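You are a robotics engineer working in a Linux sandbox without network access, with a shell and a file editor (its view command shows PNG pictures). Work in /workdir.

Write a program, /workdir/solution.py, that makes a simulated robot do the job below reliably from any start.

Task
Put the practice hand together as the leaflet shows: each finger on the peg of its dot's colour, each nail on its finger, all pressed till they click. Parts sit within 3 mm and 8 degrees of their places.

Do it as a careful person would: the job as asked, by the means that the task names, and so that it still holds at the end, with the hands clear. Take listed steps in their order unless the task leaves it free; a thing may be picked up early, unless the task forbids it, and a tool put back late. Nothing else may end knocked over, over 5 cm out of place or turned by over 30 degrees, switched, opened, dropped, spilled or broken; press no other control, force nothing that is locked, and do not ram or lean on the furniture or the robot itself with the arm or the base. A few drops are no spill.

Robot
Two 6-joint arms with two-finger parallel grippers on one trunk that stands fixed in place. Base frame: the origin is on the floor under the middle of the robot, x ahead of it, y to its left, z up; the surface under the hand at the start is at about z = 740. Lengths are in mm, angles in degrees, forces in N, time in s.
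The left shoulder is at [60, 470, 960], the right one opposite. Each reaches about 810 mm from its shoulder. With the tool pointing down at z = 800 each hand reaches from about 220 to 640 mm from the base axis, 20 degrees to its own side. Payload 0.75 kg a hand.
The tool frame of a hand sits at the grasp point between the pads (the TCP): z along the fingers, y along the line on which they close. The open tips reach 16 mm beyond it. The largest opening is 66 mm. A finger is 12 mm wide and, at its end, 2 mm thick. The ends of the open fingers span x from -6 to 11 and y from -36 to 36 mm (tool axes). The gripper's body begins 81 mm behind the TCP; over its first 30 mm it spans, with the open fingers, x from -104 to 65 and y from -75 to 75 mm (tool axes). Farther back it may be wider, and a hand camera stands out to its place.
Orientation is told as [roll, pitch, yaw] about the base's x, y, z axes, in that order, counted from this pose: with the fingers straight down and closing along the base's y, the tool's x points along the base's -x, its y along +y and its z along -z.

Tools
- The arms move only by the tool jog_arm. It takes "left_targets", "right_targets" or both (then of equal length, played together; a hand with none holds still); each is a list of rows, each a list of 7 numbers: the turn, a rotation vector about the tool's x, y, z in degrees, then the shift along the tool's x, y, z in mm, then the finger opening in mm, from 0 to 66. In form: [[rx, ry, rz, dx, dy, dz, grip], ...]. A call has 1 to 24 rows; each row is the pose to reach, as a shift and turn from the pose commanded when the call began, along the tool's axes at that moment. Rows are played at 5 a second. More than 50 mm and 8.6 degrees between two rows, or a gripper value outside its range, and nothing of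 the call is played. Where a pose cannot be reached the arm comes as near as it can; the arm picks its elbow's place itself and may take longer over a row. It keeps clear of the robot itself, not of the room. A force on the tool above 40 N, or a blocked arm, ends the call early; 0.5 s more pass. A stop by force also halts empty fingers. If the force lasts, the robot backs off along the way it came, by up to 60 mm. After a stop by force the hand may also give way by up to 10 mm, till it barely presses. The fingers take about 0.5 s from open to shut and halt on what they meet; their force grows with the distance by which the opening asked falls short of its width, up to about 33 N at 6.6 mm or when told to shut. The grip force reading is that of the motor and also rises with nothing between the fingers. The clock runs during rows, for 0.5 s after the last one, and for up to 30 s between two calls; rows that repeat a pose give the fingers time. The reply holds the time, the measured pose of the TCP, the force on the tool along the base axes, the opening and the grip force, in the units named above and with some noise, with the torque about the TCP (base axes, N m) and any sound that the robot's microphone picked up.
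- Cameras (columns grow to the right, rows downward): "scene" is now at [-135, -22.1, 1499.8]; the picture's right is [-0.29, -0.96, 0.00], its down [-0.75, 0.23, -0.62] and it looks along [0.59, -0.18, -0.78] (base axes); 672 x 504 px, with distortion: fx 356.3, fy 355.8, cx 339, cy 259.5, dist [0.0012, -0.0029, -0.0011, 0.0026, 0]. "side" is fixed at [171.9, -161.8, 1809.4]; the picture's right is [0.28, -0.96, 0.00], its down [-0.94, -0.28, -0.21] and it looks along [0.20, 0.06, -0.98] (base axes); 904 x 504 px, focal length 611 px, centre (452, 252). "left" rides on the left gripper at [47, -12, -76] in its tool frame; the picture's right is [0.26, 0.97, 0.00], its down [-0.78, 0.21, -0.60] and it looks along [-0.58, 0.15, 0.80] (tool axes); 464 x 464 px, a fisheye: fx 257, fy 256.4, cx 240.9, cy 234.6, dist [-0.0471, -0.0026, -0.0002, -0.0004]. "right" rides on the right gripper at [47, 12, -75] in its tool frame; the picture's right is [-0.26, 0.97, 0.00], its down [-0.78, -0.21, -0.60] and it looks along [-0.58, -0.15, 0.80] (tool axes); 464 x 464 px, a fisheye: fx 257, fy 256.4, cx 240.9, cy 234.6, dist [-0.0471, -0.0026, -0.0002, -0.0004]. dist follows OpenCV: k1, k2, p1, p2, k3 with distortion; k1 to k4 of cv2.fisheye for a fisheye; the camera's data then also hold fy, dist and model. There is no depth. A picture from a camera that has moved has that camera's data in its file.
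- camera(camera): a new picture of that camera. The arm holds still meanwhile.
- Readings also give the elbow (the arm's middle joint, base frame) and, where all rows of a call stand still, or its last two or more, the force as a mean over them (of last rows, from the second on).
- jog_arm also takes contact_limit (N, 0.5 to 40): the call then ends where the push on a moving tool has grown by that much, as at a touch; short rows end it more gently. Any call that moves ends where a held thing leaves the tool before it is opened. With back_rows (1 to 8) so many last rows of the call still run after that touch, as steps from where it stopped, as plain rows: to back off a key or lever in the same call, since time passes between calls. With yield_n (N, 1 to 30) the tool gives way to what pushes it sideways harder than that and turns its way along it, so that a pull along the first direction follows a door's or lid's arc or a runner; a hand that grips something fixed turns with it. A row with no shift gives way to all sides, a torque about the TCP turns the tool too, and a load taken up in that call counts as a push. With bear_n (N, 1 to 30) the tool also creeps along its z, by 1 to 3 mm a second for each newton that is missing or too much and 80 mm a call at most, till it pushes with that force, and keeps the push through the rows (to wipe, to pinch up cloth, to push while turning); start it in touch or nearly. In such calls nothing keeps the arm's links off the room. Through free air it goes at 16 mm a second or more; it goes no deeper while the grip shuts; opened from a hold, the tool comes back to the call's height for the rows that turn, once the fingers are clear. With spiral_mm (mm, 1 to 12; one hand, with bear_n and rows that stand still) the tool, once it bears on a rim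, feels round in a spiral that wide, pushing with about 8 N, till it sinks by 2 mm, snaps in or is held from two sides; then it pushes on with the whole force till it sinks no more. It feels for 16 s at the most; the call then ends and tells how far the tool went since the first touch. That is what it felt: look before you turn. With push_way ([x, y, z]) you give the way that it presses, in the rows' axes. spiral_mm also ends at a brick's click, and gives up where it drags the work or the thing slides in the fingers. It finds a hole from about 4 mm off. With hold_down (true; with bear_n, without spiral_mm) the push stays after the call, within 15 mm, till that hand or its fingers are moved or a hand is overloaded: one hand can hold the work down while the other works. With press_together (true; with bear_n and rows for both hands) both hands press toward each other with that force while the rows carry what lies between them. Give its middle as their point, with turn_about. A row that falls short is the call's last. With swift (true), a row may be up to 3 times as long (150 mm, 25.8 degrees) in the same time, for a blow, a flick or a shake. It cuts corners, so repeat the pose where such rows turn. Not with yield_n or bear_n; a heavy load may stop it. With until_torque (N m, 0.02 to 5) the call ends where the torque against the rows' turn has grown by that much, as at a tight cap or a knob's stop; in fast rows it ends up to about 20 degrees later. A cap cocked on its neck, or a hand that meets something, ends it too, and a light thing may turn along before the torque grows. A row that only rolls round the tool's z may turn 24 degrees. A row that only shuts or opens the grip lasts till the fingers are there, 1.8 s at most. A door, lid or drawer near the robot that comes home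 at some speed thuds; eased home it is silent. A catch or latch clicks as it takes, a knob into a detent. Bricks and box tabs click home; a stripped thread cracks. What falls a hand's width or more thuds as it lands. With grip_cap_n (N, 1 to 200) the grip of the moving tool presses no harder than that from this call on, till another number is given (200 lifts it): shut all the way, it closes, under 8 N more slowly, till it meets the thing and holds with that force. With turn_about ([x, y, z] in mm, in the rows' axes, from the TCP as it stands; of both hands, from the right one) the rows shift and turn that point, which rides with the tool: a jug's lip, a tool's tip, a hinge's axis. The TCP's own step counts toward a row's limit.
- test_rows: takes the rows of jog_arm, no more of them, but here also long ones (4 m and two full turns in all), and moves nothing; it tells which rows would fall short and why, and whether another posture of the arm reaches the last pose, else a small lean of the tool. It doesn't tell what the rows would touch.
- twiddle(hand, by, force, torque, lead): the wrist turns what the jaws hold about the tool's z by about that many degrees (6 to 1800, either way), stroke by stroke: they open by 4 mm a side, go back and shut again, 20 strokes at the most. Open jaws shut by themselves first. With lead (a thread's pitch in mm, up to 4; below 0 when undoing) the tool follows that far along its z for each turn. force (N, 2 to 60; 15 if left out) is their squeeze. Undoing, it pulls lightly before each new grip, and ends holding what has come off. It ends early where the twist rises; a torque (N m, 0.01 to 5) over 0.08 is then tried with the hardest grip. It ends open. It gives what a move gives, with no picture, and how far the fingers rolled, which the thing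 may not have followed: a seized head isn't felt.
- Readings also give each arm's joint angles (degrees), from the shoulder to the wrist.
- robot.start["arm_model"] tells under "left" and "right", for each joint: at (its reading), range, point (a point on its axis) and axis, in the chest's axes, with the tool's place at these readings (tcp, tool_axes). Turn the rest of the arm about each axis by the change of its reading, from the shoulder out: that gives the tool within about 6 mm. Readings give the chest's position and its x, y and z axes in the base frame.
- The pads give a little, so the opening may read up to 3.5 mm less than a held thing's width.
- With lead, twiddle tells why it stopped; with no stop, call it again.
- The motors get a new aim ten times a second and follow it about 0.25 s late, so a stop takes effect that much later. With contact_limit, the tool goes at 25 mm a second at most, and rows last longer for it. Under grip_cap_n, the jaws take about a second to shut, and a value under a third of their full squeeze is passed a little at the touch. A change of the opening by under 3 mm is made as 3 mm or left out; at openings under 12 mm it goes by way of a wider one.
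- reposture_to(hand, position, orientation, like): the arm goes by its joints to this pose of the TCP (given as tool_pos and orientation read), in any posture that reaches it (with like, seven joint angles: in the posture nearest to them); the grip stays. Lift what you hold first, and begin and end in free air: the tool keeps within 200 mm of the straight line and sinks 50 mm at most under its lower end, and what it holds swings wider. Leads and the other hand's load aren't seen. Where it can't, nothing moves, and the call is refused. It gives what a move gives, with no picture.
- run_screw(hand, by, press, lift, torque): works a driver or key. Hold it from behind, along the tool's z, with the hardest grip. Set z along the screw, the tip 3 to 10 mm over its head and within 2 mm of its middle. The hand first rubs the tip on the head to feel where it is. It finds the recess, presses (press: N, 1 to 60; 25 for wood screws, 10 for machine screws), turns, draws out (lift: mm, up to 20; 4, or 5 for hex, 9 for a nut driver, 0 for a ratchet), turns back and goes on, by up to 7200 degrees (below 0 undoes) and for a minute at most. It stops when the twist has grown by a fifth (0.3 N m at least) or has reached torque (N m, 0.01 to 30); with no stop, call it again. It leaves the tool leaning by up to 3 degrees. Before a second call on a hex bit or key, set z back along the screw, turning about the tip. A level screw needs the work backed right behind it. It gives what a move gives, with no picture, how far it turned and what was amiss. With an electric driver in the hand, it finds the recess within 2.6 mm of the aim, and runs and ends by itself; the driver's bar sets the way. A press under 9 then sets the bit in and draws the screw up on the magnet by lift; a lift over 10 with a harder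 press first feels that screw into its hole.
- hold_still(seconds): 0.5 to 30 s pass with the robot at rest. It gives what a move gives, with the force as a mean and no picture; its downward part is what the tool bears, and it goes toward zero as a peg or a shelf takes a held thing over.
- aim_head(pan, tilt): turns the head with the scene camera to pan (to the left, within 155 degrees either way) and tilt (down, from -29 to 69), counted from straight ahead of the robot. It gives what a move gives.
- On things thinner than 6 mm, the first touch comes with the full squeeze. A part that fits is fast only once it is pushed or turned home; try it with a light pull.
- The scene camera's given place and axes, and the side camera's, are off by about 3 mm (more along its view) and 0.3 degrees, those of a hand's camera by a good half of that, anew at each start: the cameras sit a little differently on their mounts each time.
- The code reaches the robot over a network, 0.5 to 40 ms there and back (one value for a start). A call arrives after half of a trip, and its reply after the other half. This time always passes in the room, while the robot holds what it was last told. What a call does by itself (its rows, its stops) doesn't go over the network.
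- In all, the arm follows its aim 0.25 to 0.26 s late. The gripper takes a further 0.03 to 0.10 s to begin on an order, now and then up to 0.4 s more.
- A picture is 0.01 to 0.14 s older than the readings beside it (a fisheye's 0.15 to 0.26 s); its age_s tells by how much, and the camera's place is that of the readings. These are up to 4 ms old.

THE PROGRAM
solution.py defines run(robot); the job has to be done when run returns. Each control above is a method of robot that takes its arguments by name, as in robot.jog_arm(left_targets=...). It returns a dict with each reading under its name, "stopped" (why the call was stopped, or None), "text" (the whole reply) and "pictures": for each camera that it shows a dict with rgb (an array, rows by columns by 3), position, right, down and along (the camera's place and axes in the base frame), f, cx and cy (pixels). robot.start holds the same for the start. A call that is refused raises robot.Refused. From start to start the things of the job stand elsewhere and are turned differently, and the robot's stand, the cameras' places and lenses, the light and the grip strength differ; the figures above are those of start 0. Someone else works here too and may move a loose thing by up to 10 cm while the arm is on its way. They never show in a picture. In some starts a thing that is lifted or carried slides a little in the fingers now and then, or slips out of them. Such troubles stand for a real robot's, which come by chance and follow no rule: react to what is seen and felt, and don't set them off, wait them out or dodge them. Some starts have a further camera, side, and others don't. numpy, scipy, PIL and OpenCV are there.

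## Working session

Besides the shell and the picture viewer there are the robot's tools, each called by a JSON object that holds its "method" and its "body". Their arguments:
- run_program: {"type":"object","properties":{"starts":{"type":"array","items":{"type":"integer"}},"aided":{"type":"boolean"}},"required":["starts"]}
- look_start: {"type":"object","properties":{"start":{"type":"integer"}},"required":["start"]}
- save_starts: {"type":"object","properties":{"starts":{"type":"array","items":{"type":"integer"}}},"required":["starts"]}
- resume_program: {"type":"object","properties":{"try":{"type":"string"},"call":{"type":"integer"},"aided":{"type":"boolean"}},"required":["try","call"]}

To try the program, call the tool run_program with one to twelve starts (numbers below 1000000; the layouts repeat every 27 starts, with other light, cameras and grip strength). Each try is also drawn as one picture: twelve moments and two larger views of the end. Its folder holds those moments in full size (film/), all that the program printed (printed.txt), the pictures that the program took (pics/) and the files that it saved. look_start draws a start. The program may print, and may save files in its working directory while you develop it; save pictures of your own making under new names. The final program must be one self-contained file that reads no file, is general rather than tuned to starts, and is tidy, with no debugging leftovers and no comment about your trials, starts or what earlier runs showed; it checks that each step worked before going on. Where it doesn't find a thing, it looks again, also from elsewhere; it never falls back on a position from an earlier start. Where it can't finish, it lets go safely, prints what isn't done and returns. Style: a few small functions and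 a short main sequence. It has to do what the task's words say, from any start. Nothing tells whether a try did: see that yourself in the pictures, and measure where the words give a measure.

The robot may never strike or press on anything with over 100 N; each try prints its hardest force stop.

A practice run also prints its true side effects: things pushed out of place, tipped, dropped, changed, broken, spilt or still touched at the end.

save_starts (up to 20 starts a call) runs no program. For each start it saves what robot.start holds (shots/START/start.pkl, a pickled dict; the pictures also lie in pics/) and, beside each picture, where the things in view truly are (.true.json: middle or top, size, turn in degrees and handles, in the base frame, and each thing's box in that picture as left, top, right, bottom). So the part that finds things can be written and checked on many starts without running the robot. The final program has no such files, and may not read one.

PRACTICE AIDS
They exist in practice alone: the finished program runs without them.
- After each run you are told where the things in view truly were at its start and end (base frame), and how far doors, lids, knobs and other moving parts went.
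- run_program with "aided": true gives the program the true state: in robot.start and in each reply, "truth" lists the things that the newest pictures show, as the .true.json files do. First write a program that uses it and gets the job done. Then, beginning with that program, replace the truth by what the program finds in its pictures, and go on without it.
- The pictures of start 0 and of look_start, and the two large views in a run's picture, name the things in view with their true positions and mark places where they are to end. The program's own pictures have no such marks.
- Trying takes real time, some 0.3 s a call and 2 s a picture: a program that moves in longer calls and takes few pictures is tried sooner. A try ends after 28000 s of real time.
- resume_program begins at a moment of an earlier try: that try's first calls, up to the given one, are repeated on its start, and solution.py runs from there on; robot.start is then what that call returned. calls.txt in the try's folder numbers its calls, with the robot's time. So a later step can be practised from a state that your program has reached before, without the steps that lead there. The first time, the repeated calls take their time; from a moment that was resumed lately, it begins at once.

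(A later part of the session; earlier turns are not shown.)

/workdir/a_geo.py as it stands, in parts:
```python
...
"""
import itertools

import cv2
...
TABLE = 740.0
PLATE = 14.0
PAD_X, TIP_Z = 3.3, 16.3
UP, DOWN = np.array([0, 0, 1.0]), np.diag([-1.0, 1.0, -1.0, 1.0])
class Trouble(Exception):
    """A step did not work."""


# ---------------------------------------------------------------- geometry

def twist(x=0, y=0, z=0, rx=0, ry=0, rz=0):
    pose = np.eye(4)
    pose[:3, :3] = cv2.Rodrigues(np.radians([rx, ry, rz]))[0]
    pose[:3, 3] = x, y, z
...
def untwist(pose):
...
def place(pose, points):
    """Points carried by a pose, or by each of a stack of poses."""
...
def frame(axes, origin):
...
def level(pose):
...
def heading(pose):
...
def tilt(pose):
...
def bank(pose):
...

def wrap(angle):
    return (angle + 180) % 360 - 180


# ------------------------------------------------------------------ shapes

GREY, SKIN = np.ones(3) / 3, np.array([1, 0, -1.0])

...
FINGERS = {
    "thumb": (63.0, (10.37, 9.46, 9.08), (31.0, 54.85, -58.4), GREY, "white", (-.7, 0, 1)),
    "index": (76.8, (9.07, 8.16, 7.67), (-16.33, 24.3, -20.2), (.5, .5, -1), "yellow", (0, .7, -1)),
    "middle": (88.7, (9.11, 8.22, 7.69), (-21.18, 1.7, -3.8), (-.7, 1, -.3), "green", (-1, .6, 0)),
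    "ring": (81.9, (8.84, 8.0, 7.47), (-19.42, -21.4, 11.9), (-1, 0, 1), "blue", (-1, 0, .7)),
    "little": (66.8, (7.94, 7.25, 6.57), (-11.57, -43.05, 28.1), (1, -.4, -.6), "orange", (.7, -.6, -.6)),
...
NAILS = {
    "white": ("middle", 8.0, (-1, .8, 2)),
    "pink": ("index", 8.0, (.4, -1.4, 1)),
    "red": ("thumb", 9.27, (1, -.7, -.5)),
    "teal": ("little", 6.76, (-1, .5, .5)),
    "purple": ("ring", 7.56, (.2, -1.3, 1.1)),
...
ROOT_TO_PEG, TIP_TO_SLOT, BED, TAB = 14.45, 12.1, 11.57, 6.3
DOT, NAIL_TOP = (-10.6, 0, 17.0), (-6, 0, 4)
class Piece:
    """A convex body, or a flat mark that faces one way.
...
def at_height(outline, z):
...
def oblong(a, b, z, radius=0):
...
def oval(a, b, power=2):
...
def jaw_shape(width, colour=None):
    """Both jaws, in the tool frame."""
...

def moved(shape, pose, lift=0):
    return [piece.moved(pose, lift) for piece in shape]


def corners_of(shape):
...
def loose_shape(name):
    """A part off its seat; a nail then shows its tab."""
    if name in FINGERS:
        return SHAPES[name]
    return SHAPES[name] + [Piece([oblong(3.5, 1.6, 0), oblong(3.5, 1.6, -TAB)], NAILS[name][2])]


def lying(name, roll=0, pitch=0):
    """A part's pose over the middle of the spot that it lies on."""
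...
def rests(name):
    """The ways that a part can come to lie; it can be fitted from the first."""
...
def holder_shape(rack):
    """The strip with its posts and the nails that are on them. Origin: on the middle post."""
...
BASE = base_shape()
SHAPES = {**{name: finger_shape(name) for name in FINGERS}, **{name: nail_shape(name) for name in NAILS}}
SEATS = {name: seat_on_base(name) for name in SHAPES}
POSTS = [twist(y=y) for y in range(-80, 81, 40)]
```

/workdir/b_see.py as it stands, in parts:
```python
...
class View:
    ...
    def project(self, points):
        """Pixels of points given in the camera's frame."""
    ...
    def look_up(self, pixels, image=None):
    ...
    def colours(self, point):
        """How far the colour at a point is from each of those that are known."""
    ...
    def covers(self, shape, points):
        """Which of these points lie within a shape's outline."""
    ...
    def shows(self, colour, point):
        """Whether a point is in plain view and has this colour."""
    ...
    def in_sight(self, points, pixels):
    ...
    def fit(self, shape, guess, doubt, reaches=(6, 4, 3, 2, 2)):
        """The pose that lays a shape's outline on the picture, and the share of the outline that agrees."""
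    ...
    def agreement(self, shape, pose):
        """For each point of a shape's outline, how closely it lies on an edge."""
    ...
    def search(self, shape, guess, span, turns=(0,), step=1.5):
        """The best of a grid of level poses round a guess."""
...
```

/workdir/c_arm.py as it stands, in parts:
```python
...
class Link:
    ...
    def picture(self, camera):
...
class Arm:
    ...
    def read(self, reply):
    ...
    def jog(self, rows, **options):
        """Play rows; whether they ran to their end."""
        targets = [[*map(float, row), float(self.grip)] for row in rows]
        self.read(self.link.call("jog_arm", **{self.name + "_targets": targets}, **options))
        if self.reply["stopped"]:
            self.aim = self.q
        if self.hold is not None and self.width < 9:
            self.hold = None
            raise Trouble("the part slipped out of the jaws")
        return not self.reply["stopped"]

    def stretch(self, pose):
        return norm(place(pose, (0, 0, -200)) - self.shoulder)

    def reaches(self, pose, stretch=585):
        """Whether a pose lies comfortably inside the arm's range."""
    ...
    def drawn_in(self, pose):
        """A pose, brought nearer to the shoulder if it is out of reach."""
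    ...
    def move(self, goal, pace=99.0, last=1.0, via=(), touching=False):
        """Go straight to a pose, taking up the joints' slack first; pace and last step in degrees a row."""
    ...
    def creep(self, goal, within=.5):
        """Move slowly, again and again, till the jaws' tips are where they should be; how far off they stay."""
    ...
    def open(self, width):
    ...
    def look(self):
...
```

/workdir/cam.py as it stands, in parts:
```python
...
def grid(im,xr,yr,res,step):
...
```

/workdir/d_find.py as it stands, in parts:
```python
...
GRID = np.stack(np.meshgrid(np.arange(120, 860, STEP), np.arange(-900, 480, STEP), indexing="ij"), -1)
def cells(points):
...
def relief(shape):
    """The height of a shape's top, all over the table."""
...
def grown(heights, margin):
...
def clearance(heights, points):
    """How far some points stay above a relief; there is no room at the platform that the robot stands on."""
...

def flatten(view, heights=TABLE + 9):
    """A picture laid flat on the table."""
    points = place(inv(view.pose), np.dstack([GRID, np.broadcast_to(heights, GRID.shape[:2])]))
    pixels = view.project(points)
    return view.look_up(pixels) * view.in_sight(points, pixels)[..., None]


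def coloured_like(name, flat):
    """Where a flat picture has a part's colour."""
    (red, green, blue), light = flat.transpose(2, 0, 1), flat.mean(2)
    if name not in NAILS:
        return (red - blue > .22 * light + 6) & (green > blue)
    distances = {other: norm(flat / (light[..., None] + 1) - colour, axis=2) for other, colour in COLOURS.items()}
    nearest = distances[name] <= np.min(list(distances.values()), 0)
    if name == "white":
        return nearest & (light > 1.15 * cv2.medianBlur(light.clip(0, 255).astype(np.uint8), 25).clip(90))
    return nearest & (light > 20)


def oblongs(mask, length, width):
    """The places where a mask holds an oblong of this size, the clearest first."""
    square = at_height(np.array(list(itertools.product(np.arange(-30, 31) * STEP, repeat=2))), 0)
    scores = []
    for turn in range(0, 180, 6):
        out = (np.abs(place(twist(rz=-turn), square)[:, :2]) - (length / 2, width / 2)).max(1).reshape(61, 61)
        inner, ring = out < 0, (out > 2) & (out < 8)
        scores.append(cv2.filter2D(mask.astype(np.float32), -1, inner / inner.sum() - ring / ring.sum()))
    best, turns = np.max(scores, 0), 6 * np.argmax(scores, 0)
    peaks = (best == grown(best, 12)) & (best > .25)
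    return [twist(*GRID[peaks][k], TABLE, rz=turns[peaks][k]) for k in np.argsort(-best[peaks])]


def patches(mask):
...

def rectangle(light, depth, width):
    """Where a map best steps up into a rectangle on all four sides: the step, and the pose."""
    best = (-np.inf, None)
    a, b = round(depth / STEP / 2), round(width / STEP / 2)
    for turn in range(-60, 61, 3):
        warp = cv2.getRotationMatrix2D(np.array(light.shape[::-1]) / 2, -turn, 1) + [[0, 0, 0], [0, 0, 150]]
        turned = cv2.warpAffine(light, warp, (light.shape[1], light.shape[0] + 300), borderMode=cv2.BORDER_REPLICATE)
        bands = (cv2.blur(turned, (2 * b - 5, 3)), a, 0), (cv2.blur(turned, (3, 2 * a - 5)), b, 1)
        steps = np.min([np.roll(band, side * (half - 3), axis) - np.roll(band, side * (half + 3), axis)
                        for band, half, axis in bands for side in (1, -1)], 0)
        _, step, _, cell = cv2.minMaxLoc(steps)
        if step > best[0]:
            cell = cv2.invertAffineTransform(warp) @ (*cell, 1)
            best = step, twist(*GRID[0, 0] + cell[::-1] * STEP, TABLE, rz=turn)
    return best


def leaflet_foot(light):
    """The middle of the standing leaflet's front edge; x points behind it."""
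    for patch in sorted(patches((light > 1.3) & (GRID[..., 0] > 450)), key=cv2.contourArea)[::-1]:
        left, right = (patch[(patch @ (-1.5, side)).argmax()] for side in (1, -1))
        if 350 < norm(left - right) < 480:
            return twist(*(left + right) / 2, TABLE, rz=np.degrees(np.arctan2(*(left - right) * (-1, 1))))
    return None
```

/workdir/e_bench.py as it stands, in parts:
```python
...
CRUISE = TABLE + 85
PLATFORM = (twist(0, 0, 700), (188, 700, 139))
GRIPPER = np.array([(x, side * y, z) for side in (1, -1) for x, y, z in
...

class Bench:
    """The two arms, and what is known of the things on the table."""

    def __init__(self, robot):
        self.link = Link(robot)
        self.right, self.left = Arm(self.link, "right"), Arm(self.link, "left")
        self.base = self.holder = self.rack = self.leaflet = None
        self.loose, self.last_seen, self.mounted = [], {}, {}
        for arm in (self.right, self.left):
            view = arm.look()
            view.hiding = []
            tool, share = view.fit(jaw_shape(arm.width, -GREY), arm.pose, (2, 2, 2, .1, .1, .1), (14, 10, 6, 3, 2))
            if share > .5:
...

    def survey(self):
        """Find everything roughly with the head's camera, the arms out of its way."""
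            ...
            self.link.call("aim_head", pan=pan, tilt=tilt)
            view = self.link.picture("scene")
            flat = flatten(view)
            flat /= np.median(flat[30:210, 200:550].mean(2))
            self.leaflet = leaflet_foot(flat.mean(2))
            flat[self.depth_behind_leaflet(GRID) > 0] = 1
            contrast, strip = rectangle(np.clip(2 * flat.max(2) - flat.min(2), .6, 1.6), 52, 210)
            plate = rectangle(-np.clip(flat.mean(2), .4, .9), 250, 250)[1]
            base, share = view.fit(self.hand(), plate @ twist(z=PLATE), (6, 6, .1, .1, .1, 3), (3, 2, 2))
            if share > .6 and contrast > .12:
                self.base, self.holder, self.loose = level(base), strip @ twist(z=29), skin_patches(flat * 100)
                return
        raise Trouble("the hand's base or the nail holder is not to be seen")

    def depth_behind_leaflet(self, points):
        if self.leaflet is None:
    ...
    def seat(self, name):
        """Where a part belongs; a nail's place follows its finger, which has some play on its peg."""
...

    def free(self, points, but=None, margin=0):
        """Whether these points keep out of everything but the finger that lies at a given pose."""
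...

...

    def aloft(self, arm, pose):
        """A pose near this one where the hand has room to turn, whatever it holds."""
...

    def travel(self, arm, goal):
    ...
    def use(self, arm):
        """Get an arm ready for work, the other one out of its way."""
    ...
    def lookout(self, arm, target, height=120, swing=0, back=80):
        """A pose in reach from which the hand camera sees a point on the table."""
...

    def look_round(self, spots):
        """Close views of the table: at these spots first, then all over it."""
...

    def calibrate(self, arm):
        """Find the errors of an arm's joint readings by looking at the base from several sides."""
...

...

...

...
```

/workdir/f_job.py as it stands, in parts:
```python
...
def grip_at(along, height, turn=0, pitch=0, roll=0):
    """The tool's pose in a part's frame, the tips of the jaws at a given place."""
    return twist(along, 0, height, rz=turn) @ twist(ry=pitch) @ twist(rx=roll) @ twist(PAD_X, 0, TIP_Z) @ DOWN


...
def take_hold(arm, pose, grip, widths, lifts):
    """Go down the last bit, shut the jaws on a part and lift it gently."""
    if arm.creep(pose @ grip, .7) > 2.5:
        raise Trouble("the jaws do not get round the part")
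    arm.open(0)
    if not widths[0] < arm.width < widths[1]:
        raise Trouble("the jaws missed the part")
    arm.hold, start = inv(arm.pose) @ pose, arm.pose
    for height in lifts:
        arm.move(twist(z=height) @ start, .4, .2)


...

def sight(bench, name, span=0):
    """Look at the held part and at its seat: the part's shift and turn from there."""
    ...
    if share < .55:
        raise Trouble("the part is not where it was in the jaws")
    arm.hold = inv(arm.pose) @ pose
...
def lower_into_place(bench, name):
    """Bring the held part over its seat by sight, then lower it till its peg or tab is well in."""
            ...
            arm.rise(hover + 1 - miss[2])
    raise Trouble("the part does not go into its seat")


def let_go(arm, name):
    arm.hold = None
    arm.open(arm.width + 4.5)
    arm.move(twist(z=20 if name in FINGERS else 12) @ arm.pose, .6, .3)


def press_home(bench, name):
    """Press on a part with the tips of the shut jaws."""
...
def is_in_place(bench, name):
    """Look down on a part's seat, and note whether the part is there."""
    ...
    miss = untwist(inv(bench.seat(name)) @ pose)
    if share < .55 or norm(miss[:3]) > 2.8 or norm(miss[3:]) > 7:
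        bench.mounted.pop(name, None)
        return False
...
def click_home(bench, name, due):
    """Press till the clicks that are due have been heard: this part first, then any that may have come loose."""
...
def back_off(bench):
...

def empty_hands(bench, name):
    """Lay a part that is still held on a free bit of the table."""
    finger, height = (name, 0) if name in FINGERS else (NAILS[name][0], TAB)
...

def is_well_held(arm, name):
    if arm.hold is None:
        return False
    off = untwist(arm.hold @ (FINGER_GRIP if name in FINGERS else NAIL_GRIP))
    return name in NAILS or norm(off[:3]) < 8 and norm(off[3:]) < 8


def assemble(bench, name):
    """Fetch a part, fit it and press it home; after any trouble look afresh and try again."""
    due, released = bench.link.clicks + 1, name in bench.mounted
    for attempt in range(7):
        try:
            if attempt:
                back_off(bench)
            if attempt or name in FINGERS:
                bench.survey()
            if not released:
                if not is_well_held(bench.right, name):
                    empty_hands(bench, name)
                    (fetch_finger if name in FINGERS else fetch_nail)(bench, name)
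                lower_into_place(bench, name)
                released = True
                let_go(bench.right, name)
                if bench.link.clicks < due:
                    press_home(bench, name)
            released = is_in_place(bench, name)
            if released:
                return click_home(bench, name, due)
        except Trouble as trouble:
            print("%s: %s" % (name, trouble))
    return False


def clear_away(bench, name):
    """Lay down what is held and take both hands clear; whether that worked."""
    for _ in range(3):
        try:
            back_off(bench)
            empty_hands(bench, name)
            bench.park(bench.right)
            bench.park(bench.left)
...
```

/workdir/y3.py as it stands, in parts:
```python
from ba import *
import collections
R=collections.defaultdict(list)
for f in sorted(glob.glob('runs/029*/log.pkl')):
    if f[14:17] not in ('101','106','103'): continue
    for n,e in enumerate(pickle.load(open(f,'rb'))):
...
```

View /workdir/view/a.png

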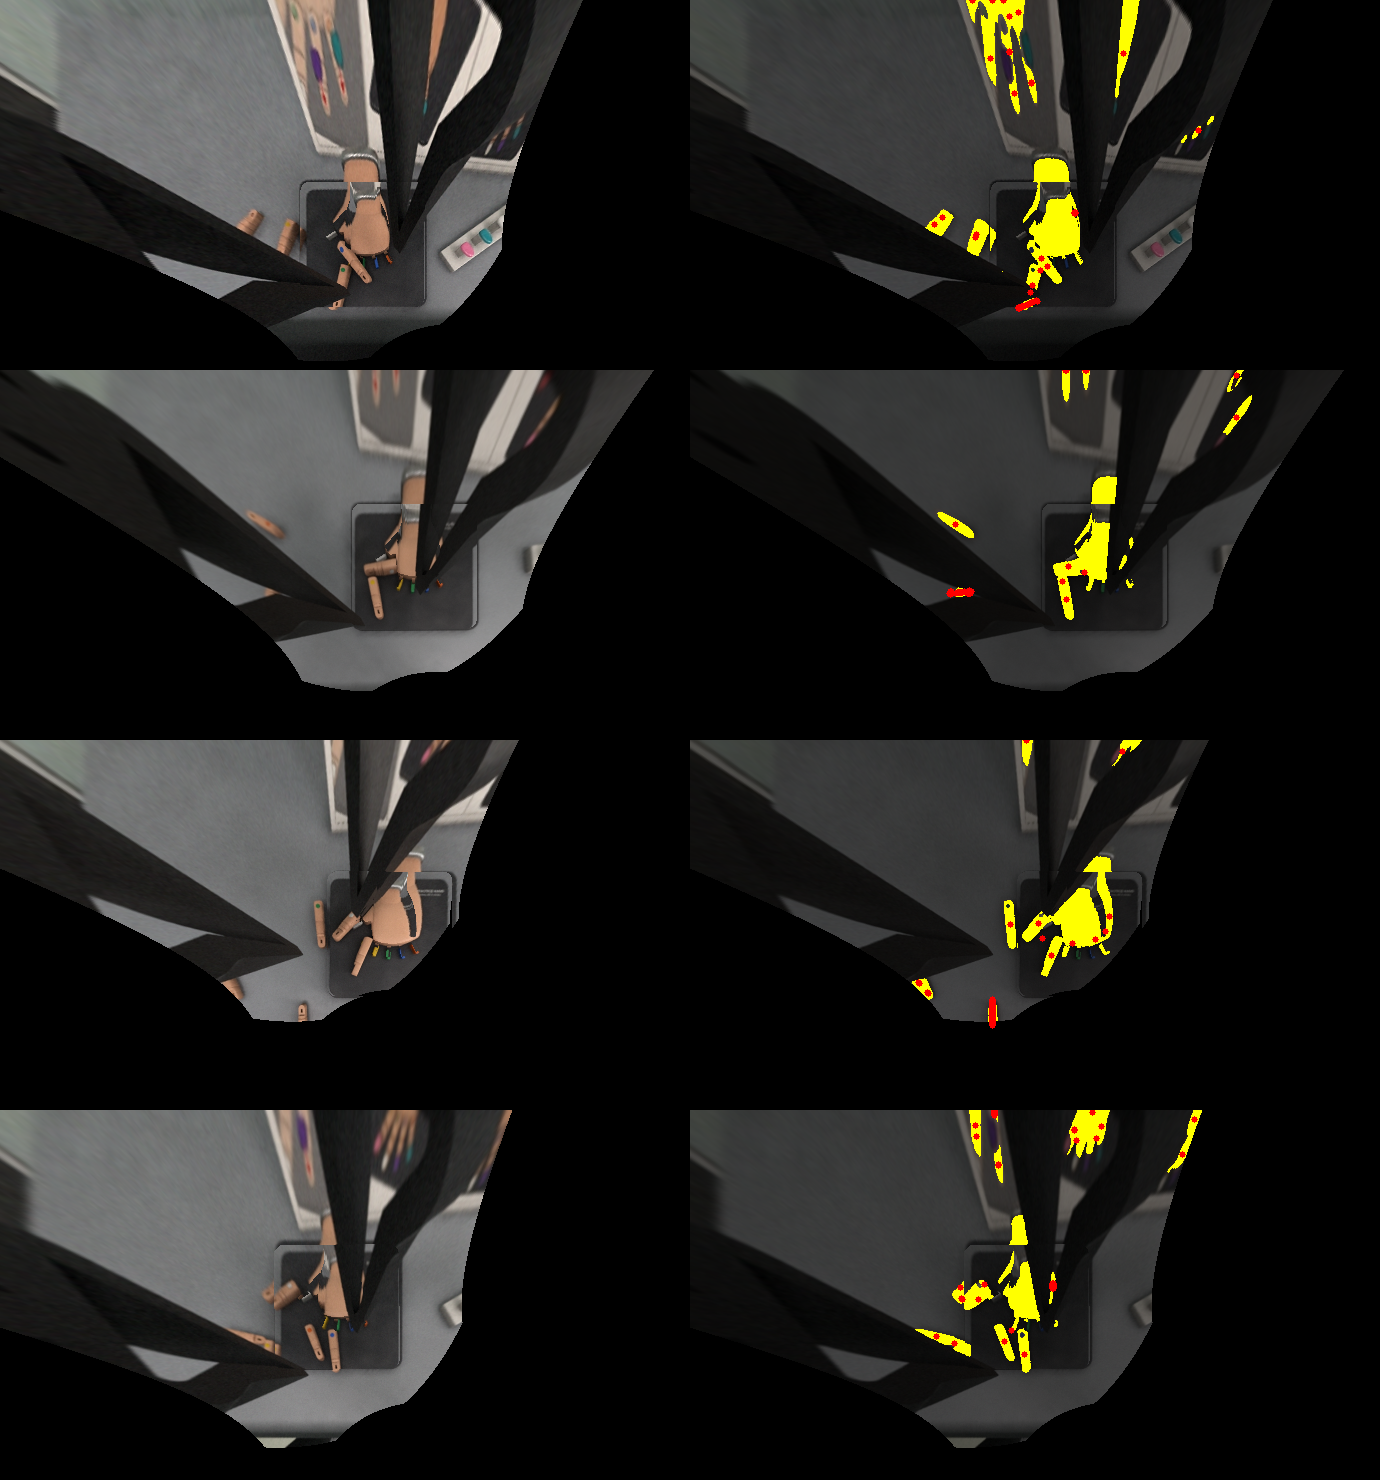

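```bash
cd /workdir; python3 - <<'E'
s=open('d_find.py').read()
a=s.index('def flatten'); b=s.index('def coloured_like')
s=s[:a]+'''def flatten(view, heights):
    """A picture laid out on the grid."""
    points = place(inv(view.pose), np.dstack([GRID, heights]))
    pixels = view.project(points)
    return view.look_up(pixels) * view.in_sight(points, pixels)[..., None]


'''+s[b:]
s=s.replace("if name not in NAILS:","if name in FINGERS:")
a=s.index('    best, turns = np.max(scores, 0)'); b=s.index('def rectangle')
s=s[:a]+'''    best, found = np.max(scores, 0), []
    for i, j in sorted(np.argwhere((best == grown(best, 10)) & (best > .25)), key=lambda cell: -best[tuple(cell)]):
        spot = twist(*GRID[i, j], rz=6 * np.argmax([score[i, j] for score in scores]))
        if not any((np.abs((inv(other) @ spot)[:2, 3]) < (length * .6, width * .7)).all() for other in found):
            found.append(spot)
    return found


'''+s[b:]
s=s.replace('''    for patch in sorted(patches((light > 1.3) & (GRID[..., 0] > 450)), key=cv2.contourArea)[::-1]:
''','''    mask = cv2.morphologyEx(((light > 1.3) & (GRID[..., 0] > 450)).astype(np.uint8), cv2.MORPH_CLOSE, np.ones((3, 3)))
    for border in sorted(cv2.findContours(mask, cv2.RETR_EXTERNAL, cv2.CHAIN_APPROX_NONE)[0], key=cv2.contourArea)[::-1]:
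        patch = GRID[border[:, 0, 1], border[:, 0, 0]]
''')
open('d_find.py','w').write(s)

s=open('a_geo.py').read()
s=s.replace('''def moved(shape, pose, lift=0):''','''def gripper_points(opening):
    """Points all over the outside of the gripper and the wrist, in the tool frame."""
    jaws = [piece.corners for piece in jaw_shape(opening)[::2]]
    edges = [np.vstack(jaw[:4, None] + share * (jaw[4:] - jaw[:4, None])) for jaw in jaws for share in (.08, .17, .3, .6)]
    corners = np.array([(-104, 0), (-104, 45), (-40, 75), (40, 75), (65, 45), (65, 0)])
    body = np.vstack([*np.linspace(corners[:-1], corners[1:], 5, endpoint=False), corners[-1:]])
    half = np.vstack([at_height(body, -81), at_height(corners, -150), [(60, 24, -63)]])
    return np.vstack([*jaws, *edges, half, half * (1, -1, 1), at_height(oval(50, 50)[::4], -220)])


def moved(shape, pose, lift=0):''')
open('a_geo.py','w').write(s)

s=open('c_arm.py').read()
s=s.replace('''        if self.hold is not None and self.width < 9:
            self.hold = None
            raise Trouble("the part slipped out of the jaws")
''','''        if self.hold is not None and self.width < 3:
            self.hold = None
            raise Slip(self.pose[:2, 3])
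''')
s=s.replace("return norm(place(pose, (0, 0, -200)) - self.shoulder)","return norm(pose[..., :3, 3] - 200 * pose[..., :3, 2] - self.shoulder, axis=-1)")
open('c_arm.py','w').write(s)
s=open('a_geo.py').read()
s=s.replace('''    """A step did not work."""
''','''    """A step did not work."""


class Slip(Trouble):
    def __init__(self, where):
        super().__init__("it slipped out of the jaws")
        self.where = where
''')
open('a_geo.py','w').write(s)

s=open('e_bench.py').read()
a=s.index('PLATFORM = '); b=s.index('\n\nclass Bench')
s=s[:a]+s[b:]
s=s.replace("self.base = self.holder = self.rack = self.leaflet = None","self.base = self.holder = self.rack = self.leaflet = self.overview = None")
a=s.index('            view = self.link.picture("scene")'); b=s.index('        raise Trouble("the hand\'s base or')
s=s[:a]+'''            view = self.link.picture("scene")
            flat = flatten(view, relief([]) + 9)
            flat /= np.median(flat[60:240, 200:550].mean(2))
            self.leaflet = leaflet_foot(flat.mean(2))
            flat[(self.depth_behind_leaflet(GRID) > 0) | (GRID[..., 0] < 180)] = 1
            plate = rectangle(-np.clip(flat.mean(2), .4, .9), 250, 250)[1]
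            base, share = view.fit(self.hand(), plate @ twist(z=PLATE), (6, 6, .1, .1, .1, 3), (3, 2, 2))
            flat[grown(relief(moved(BASE, base)), 4) > TABLE] = 1
            contrast, strip = rectangle(np.clip(2 * flat.max(2) - flat.min(2), .6, 1.6), 52, 210)
            if share > .6 and contrast > .12:
                self.base, self.holder, self.overview = level(base), strip @ twist(z=29), view
                self.loose = [twist(z=-9) @ spot for spot in self.spots_like("ring", view)]
                return
'''+s[b:]
a=s.index('    def free(self'); b=s.index('    def aloft')
s=s[:a]+'''    def nail_holder(self, rack):
        return holder_shape([None if name in self.mounted or name in self.last_seen else name for name in rack])

    def standing(self):
        return moved(self.hand(), level(self.base)) + moved(self.nail_holder(self.rack or NAILS), self.holder)

    def room(self, but=(np.inf, np.inf)):
        """The relief of all that is on the table, but for the finger that lies at a given point."""
        fingers = [Piece([place(spot, oblong(47, 12, 19, 8))]) for spot in self.loose if norm(spot[:2, 3] - but) > 22]
        leaflet = TABLE + np.clip(2.75 * (self.depth_behind_leaflet(GRID) + 15), 0, 290)
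        return np.maximum(relief(self.standing() + fingers), leaflet)

    def spots_like(self, name, view):
        """Where a picture shows something of a part's colour and size, the clearest first."""
        floor = cv2.medianBlur(relief(self.standing()), 5)
        heights = floor + (9 if name in FINGERS else 4)
        mask = coloured_like(name, flatten(view, heights)) & (self.depth_behind_leaflet(GRID) < 0)
        if name in FINGERS:
            mask[mask] = ~view.covers(self.standing()[1:], np.dstack([GRID, heights])[mask])
        spots = oblongs(mask, *np.ptp(corners_of(SHAPES[name]), axis=0)[:2])
        return [twist(z=floor[cells(spot[:2, 3])]) @ spot for spot in spots]

'''+s[b:]
s=s.replace("[twist(z=-9) @ spot for spot in self.spots_like(\"ring\", view)]","self.spots_like(\"ring\", view)")
a=s.index('    def look_round'); b=s.index('    def calibrate')
s=s[:a]+'''    def look_at(self, spot, *stance):
        arm = self.use(self.right if norm(spot - self.right.shoulder[:2]) < 680 else self.left)
        arm.grip = 66
        self.travel(arm, self.lookout(arm, spot, *stance))
        return arm.look()

'''+s[b:]
open('e_bench.py','w').write(s)
E
cat > f_look.py <<'E'
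# ------------------------------------------------------- looking for the parts

SWEEP = [np.array((x, y)) for x in (330, 180, 480, 620) for y in range(280, -760, -130)]


def middle_of(name, pose):
    return place(pose, corners_of(SHAPES[name]).mean(0))[:2]


def settled(pose):
    """A fitted pose, made level and set on the table or the plate if it is nearly so."""
    floor = TABLE + PLATE * (pose[2, 3] > TABLE + PLATE / 2)
    return level(twist(z=floor - pose[2, 3]) @ pose) if tilt(pose) < 6 and abs(floor - pose[2, 3]) < 4 else pose


def read_dot(bench, view, spot):
    """The name and pose of the finger that lies face up at a spot, or None twice."""
    for name, turn in itertools.product((name for name in FINGERS if name not in bench.mounted), (0, 180)):
        shape, guess = SHAPES[name], spot @ twist(rz=turn) @ lying(name)
        pose, share = view.fit(shape, guess, (6, 6, 2, .3, .3, 8), (8, 6, 4, 2, 2))
        if share > .75 and view.shows(FINGERS[name][4], place(pose, DOT)) and view.agreement(shape, pose).sum() > 45:
            return name, level(pose)
    return None, None


def weigh(view, name, rest, guess):
    """Fit a part that lies in a given way: how well that agrees with the picture, the way, and the spot."""
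    shape = moved(loose_shape(name), rest)
    doubt = (6, 6, 4, 12, 5, 8) if name in FINGERS else (5, 5, 2, 3, 3, 12)
    spot = view.fit(shape, guess, doubt, (8, 6, 4, 2, 2))[0]
    return (view.agreement(shape, spot) - .3).sum(), rest, spot


def examine(bench, name, fits):
    """Take a second look at a fallen part from another side; its pose, or None if it is not the part."""
    view = bench.look_at(max(fits, key=first)[2][:2, 3], 85, 45, 35)
    with contextlib.suppress(Trouble):
        find_hand(bench, view, 8)
    if name in FINGERS:
        view.hiding += bench.standing()[1:]
    again = [weigh(view, name, rest, spot) for _, rest, spot in fits]
    score, rest, spot = max(((a[0] + b[0], *b[1:]) for a, b in zip(fits, again)), key=first)
    pose = settled(spot) @ rest
    if name in FINGERS:
        plausible = score > 40 and (tilt(pose) > 25 or view.shows(FINGERS[name][4], place(pose, DOT)))
    else:
        plausible = score > 20
    return pose if plausible else None


def likely_spots(bench, name):
    """Where to look for a part first: where it was last, then at what the head's camera saw."""
    spots = [spot[:2, 3] for spot in bench.spots_like(name, bench.overview)[:8]]
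    if name in bench.last_seen:
        last = bench.last_seen[name]
        spots = sorted(spots, key=lambda spot: norm(spot - last))
        return spots if spots and norm(spots[0] - last) < 40 else [last] + spots
    return sorted(spots, key=lambda spot: any(norm(spot - other) < 25 for other in bench.last_seen.values()))


def locate(bench, name):
    """Look from close by for a loose part, however it lies: at the likely spots, then all over the table."""
    spots, sweep, done = likely_spots(bench, name), list(SWEEP), []
    while (spots or sweep) and len(done) < 70:
        target = (spots or sweep).pop(0)
        if any(norm(target - spot) < 15 for spot in done) or bench.depth_behind_leaflet(target) > 20:
            continue
        done.append(target)
        view = bench.look_at(target)
        if name in FINGERS:
            view.hiding += bench.standing()[1:]
        for spot in sorted(bench.spots_like(name, view), key=lambda spot: norm(spot[:2, 3] - target))[:8]:
            away = norm(spot[:2, 3] - target)
            if away > 170:
                break
            found, pose = read_dot(bench, view, spot) if name in FINGERS else (None, None)
            if found is None:
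                fits = [weigh(view, name, rest, spot @ twist(rz=turn)) for rest in rests(name) for turn in (0, 180)]
                if max(fits, key=first)[0] > 8 and away > 35:
                    spots.append(spot[:2, 3])
                elif max(fits, key=first)[0] > 8:
                    found, pose = name, examine(bench, name, fits)
            if pose is not None:
                bench.last_seen[found] = middle_of(found, pose)
                done.append(bench.last_seen[found])
                if found == name:
                    return pose
    raise Trouble("it is not to be seen")


def find_holder(bench, view, span=0):
    """Correct the holder's pose from a close view, and learn the order of the nails on it."""
    holder, rack = bench.holder, bench.rack
    if span:
        holder = view.search(holder_shape(())[:1], holder, span, (-4, 0, 4), 2)
    if rack is None:
        seen = [view.colours(place(holder @ post, NAIL_TOP)) for post in POSTS]
        mismatch, rack = min((sum(colours[name] for colours, name in zip(seen, rack)), rack)
                             for rack in itertools.permutations(NAILS))
        if mismatch > 1.8:
            raise Trouble("the nails do not show on the holder")
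    shape = bench.nail_holder(rack)
    holder, share = view.fit(shape, view.search(shape, holder, 4, (-2, 0, 2), 1), (5, 5, 4 if span else 1, .3, .3, 3))
    if share < .6:
        raise Trouble("the nail holder is not where it was")
    bench.holder, bench.rack = level(holder), rack


def find_hand(bench, view, span=0):
    """Correct the base's pose from a close view."""
    hand, base = bench.hand(), bench.base
    if span:
        base = view.fit(hand, view.search(hand, base, span, (-3, 0, 3), 2), (5, 5, 4, .3, .3, 3), (8, 6, 4, 3))[0]
    base, share = view.fit(hand, level(base), (2, 2, 2, .2, .2, .6))
    if share < .6:
        raise Trouble("the base is not where it was")
    bench.base = base


def find_play(bench, view, finger):
    """Note how far a finger is turned on its peg."""
    peg = twist(-ROOT_TO_PEG)
    pose, share = view.fit(moved(SHAPES[finger], inv(peg)), bench.base @ bench.mounted[finger] @ peg,
                           (.3, .3, .1, .1, .1, 1.5), (6, 4, 3, 2))
    if share > .55:
        slot = place(inv(bench.seat(finger) @ peg) @ pose, (ROOT_TO_PEG + TIP_TO_SLOT - FINGERS[finger][0], 0, 0))
        bench.mounted[finger] = SEATS[finger] @ peg @ twist(rz=np.degrees(slot[1] / slot[0])) @ inv(peg)


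E
cat > g_take.py <<'E'
# ------------------------------------------------------------ taking the parts

def grip_at(along, height, turn=0, pitch=0, roll=0):
    """The tool's pose in a part's frame, the tips of the jaws at a given place."""
    return twist(along, 0, height, rz=turn) @ twist(ry=pitch) @ twist(rx=roll) @ twist(PAD_X, 0, TIP_Z) @ DOWN


# cost; the tool in the part's frame, before and after the jaws have squared the part; the jaws' opening
Grip = collections.namedtuple("Grip", "cost open shut opening")
FITTING = {**dict.fromkeys(FINGERS, Grip(0, grip_at(-28, 2.8), grip_at(-28, 2.8), 30)),
           **dict.fromkeys(NAILS, Grip(0, grip_at(-1, -1), grip_at(-1, -1), 28))}
SPOTS = np.array([twist(x, y, rz=turn) for x in range(260, 590, 20) for y in range(-740, 300, 20)
                  for turn in range(0, 360, 30)])


def is_ready(bench, name, pose):
    """Whether the right hand can take a part that lies so in the grip that it is fitted with."""
    grip, tool = FITTING[name], pose @ FITTING[name].open
    room = clearance(bench.room(middle_of(name, pose)), place(tool, gripper_points(grip.opening)))
    return abs(bank(pose)) < 9 and tilt(pose) < 32 and room > 0 and bench.right.reaches(tool)


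def holds_on(name, pose):
    """Where a part can be held: cost, the point, the turn of the jaws, how far they reach past it, the width."""
    if name in FINGERS:
        length = FINGERS[name][0]
        return [(cost, (along, 0, 7.8), turn, 5, 20) for cost, along in ((0, -.45 * length), (.5, -15), (.6, 22 - length))
                for turn in (0, 180)]
    across_cost = 0 if abs(bank(pose)) < 15 else 5
    return ([(1, (-5.5, 0, 1.2), turn, depth, 27.3) for turn in (90, -90) for depth in (4.5, 2.8)]
            + [(across_cost, (-3, 0, 1.2), turn, 3, 17) for turn in (0, 180)])


def grips_on(bench, name, pose):
    """The grips on a loose part that have room; the straighter and deeper, the cheaper."""
    room, grips = bench.room(middle_of(name, pose)), []
    ways = itertools.product(holds_on(name, pose), (0, 15, -15, 30, -30, -41, 45), (0, 8, -8, 16, -16),
                             (0, 15, -15, 30, -30), (10, 5))
    for (cost, point, turn, depth, width), pitch, roll, skew, play in ways:
        opening, anchor = width + play + abs(skew) / 4, twist(*place(pose, point), rz=heading(pose))
        tool, shut = (anchor @ grip_at(0, 0, turn + k * skew, pitch, roll) @ twist(z=depth) for k in (1, 0))
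        lift = twist(z=max(0, .7 - clearance(room, place(tool, gripper_points(opening)))))
        bite = TIP_Z - (inv(lift @ tool) @ anchor)[2, 3]
        if bite > 1.5:
            cost += abs(pitch) / 25 + abs(roll) / 8 + abs(skew) / 15 + (play < 10) * 2.5 + max(0, 4 - bite) / 2
            grips.append(Grip(cost + bench.chance(), inv(pose) @ lift @ tool, inv(pose) @ lift @ shut, opening))
    return grips


def better_lies(name, pose):
    """Ways to let go of a part so that it comes to lie face up, or nearer to that, with their costs."""
    rolls = (0, 20, 35, 112, 126) if name in FINGERS else (0, 45, 70, 80)
    ways = [(roll / 12, lying(name, side * roll, -9 * (name in NAILS and not roll)))
            for roll in rolls for side in {1, -1 if roll else 1} if roll < abs(bank(pose)) - 12 or not roll]
    return ways + [(20, lying(name, bank(pose)))]


def good_spots(bench, name, pose, room):
    """Free level places where the right hand can take a part well, those nearest to its pose first."""
    spots, grip, rest = SPOTS.copy(), FITTING[name], rests(name)[0]
    spots = spots[bench.right.stretch(twist(z=TABLE) @ spots @ rest @ grip.open) < 560]
    spots[:, 2, 3] = room[cells(spots[:, :2, 3])]
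    spine = cells(place(spots, [(x * np.ptp(corners_of(SHAPES[name])[:, 0]), 0, 0) for x in (-.45, -.2, 0, .2, .45)]))
    even = (grown(room, 22)[spine].max(1) + grown(-room, 16)[spine].max(1) < 1) & (spots[:, 2, 3] < TABLE + PLATE + 4)
    spots = spots[even]
    spots = spots[clearance(grown(room, 10), place(spots @ rest @ grip.open, gripper_points(grip.opening))) > 0]
    turns = np.degrees(np.arctan2(spots[:, 1, 0], spots[:, 0, 0]))
    distance = norm(np.c_[spots[:, :2, 3] - middle_of(name, pose), wrap(turns - heading(pose)) / 2], axis=1)
    return spots[np.argsort(distance + 10 * (spots[:, 2, 3] - TABLE))]


def plan_relay(bench, name, pose, grips, arms):
    """The arm and the grip with which a part is best laid down anew, and the tool's pose for letting go."""
    room = bench.room(middle_of(name, pose))
    spots, roomy, plans = good_spots(bench, name, pose, room), grown(room, 6), []
    for grip, (cost, lie) in itertools.product(grips, better_lies(name, pose)):
        drop = max(0, .7 - place(lie @ grip.shut, gripper_points(grip.opening))[:, 2].min())
        if drop < 6:
            plans.append((grip.cost + cost + drop / 2, grip, twist(z=drop) @ lie @ grip.shut))
    for (_, grip, release), arm in itertools.product(sorted(plans, key=first), arms):
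        near = spots[arm.stretch(spots @ release) < 580]
        if len(near) and (arm.hold is not None or arm.reaches(pose @ grip.open)):
            near = near[clearance(roomy, place(near @ release, gripper_points(grip.opening))) > 0]
            for spot in (near[k] for k in np.unique(np.geomspace(1, 2000, 50).astype(int)) - 1 if k < len(near)):
                if arm.reaches(spot @ release) and bench.right.reaches(spot @ rests(name)[0] @ FITTING[name].open):
                    return arm, grip, spot, spot @ release
    raise Trouble("no hand can bring it to a better place")


def take_hold(arm, pose, grip, lifts):
    """Go down the last bit, shut the jaws on a part and lift it gently."""
    if arm.creep(pose @ grip.open, .7) > 2.5:
        raise Trouble("the jaws do not get round it")
    arm.open(0)
    if not 4 < arm.width < grip.opening - 3:
        raise Trouble("the jaws missed it")
    arm.hold, start = inv(grip.shut) @ grip.open @ inv(arm.pose) @ pose, arm.pose
    for height in lifts:
        arm.move(twist(z=height) @ start, .4, .2)


def pick_up(bench, arm, name, pose, grip):
    """Close in on a loose part by sight and take it."""
    attitude = inv(level(pose)) @ pose
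    shape = moved(loose_shape(name), attitude)
    bench.use(arm).grip = grip.opening
    bench.travel(arm, arm.drawn_in(pose @ grip.open @ twist(z=-45)))
    for back, span in ((35, 15), (18, 4)):
        arm.move(pose @ grip.open @ twist(z=-back), last=.3)
        view = arm.look()
        found, share = view.fit(shape, view.search(shape, level(pose), span, (-4, 0, 4)), (5, 5, 2, .3, .3, 5))
        if share < .55:
            raise Trouble("it is not where it was")
        pose = level(found) @ attitude
    take_hold(arm, pose, grip, (10,))
    bench.loose = [spot for spot in bench.loose if norm(spot[:2, 3] - middle_of(name, pose)) > 22]


def put_down(bench, name, arm, grip, spot, release):
    bench.travel(bench.use(arm), twist(z=25) @ release)
    arm.creep(twist(z=5) @ release, 1)
    arm.move(release, .4, .2, touching=True)
    arm.hold, bench.last_seen[name] = None, spot[:2, 3]
    arm.open(grip.opening)
    aside = twist(*-22 * release[:2, 2]) @ arm.pose
    arm.move(aside, .6, .3, touching=True)
    arm.move(arm.drawn_in(twist(z=28) @ aside), 1, .5)


def take_from_holder(bench, name):
    """Take a nail off its post; whether it was there."""
    arm, grip = bench.use(bench.right), FITTING[name]
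    arm.grip = grip.opening
    bench.travel(arm, arm.drawn_in(twist(z=35) @ bench.holder @ grip.open))
    find_holder(bench, arm.look(), 16)
    post = POSTS[bench.rack.index(name)]
    for height in (22, 9):
        arm.move(twist(z=height) @ bench.holder @ post @ grip.open, last=.3)
        view = arm.look()
        find_holder(bench, view)
        nail = bench.holder @ post
        if not view.shows(name, place(nail, NAIL_TOP)) or view.agreement(SHAPES[name], nail).mean() < .2:
            bench.last_seen.setdefault(name, nail[:2, 3])
            return False
    take_hold(arm, nail, grip, (4, 9, 16))
    return True


def fetch(bench, name):
    """Take a part in the right hand; one that lies awkwardly is first laid down better."""
    by_holder = name not in bench.last_seen or norm(bench.last_seen[name] - bench.holder[:2, 3]) < 100
    if name in NAILS and by_holder and take_from_holder(bench, name):
        return
    for _ in range(6):
        pose = locate(bench, name)
        if is_ready(bench, name, pose):
            return pick_up(bench, bench.right, name, pose, FITTING[name])
        arm, grip, spot, release = plan_relay(bench, name, pose, grips_on(bench, name, pose), (bench.right, bench.left))
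        pick_up(bench, arm, name, pose, grip)
        put_down(bench, name, arm, grip, spot, release)
    raise Trouble("it does not come to lie well")


def empty_hands(bench, name):
    """Lay a part that is still held on a free bit of the table."""
    for arm in (bench.right, bench.left):
        if arm.hold is not None:
            grip = Grip(0, inv(arm.hold), inv(arm.hold), arm.width + 11)
            put_down(bench, name, *plan_relay(bench, name, arm.pose @ arm.hold, [grip], [arm]))


E
python3 - <<'E'
s=open('/workdir/old/v5/f_job.py').read()
a=s.index('def sight(')
s='# ----------------------------------------------------------- fitting the parts\n\n'+s[a:]
s=s.replace('"the part is not where it was in the jaws"','"it is not where it was in the jaws"').replace('"the part does not go into its seat"','"it does not go into its seat"')
s=s.replace('''def let_go(arm, name):
    arm.hold = None
    arm.open(arm.width + 4.5)
    arm.move(twist(z=20 if name in FINGERS else 12) @ arm.pose, .6, .3)
''','''def let_go(arm):
    arm.hold = None
    arm.open(arm.width + 8)
    arm.move(twist(z=20) @ arm.pose, .6, .3)
''')
s=s.replace('''    arm.open(0)
    arm.creep(twist(z=4) @ tool, .8)
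''','''    arm.open(0)
    if arm.width > 3:
        raise Trouble("the jaws do not shut")
    arm.creep(twist(z=4) @ tool, .8)
''')
s=s.replace('''    if share < .55 or norm(miss[:3]) > 2.8 or norm(miss[3:]) > 7:
''','''    colour, point = (FINGERS[name][4], DOT) if name in FINGERS else (name, NAIL_TOP)
    if share < .55 or norm(miss[:3] * (1, 1, .7)) > 2.8 or norm(miss[3:]) > 7 or not view.shows(colour, place(pose, point)):
''')
a=s.index('def empty_hands'); b=s.index('def clear_away')
s=s[:a]+'''def is_well_held(arm, name):
    if arm.hold is None:
        return False
    off = untwist(arm.hold @ FITTING[name].shut)
    return norm(off[:3] / ((8, 8, 5) if name in FINGERS else (5, 5, 3))) < 1 and norm(off[3:]) < 10


def put_on(bench, name, due, regrip):
    if regrip or not is_well_held(bench.right, name):
        empty_hands(bench, name)
        fetch(bench, name)
    lower_into_place(bench, name)
    let_go(bench.right)
    bench.last_seen[name] = middle_of(name, bench.seat(name))
    if bench.link.clicks < due:
        press_home(bench, name)


def assemble(bench, name):
    """Fetch a part, fit it and press it home; after any trouble look afresh and try again."""
    due = bench.link.clicks + 1
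    for attempt in range(8):
        try:
            bench.attempt = attempt
            if attempt:
                back_off(bench)
            if attempt or name in FINGERS:
                bench.survey()
            near_seat = name in bench.last_seen and norm(bench.last_seen[name] - middle_of(name, bench.seat(name))) < 40
            if bench.right.hold is not None or not (near_seat and is_in_place(bench, name)):
                put_on(bench, name, due, regrip=attempt % 2 == 0)
                if not is_in_place(bench, name):
                    raise Trouble("it did not stay in its seat")
            return click_home(bench, name, due)
        except Trouble as trouble:
            print("%s: %s" % (name, trouble))
            if isinstance(trouble, Slip):
                bench.last_seen[name] = trouble.where
    return False


'''+s[b:]
open('/workdir/h_job.py','w').write(s)
s=open('/workdir/a_geo.py').read()
s=s.replace("import itertools\n","import collections\nimport contextlib\nimport itertools\n")
s=s.replace('''def wrap(angle):
    return (angle + 180) % 360 - 180
''','''def wrap(angle):
    return (angle + 180) % 360 - 180


def first(row):
    return row[0]
''')
open('/workdir/a_geo.py','w').write(s)
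s=open('/workdir/e_bench.py').read()
s=s.replace('''        self.loose, self.last_seen, self.mounted = [], {}, {}
''','''        self.loose, self.last_seen, self.mounted = [], {}, {}
        self.attempt, self.random = 0, np.random.default_rng(0)
''')
s=s.replace('''    def survey(self):''','''    def chance(self):
        """A little noise for choices, so that one that has failed is not made again and again."""
        return self.random.uniform(0, .4 * self.attempt)

    def survey(self):''')
open('/workdir/e_bench.py','w').write(s)
E
rm f_job.py; cat > build.sh <<'E'
#!/bin/bash
cat a_geo.py b_see.py c_arm.py d_find.py e_bench.py f_look.py g_take.py h_job.py "$@" > solution.py
python3 -c "import solution"
E
./build.sh; wc -l solution.py; tail -5 e_bench.py | cat -A | cut -c1-60
```

```text
1395 solution.py
        if np.abs(best.fun[9:]).max() > 8:$
            raise Trouble("the views of the base do not agre
        arm.calibrated, self.base = True, base_of(x)$
$
$
```

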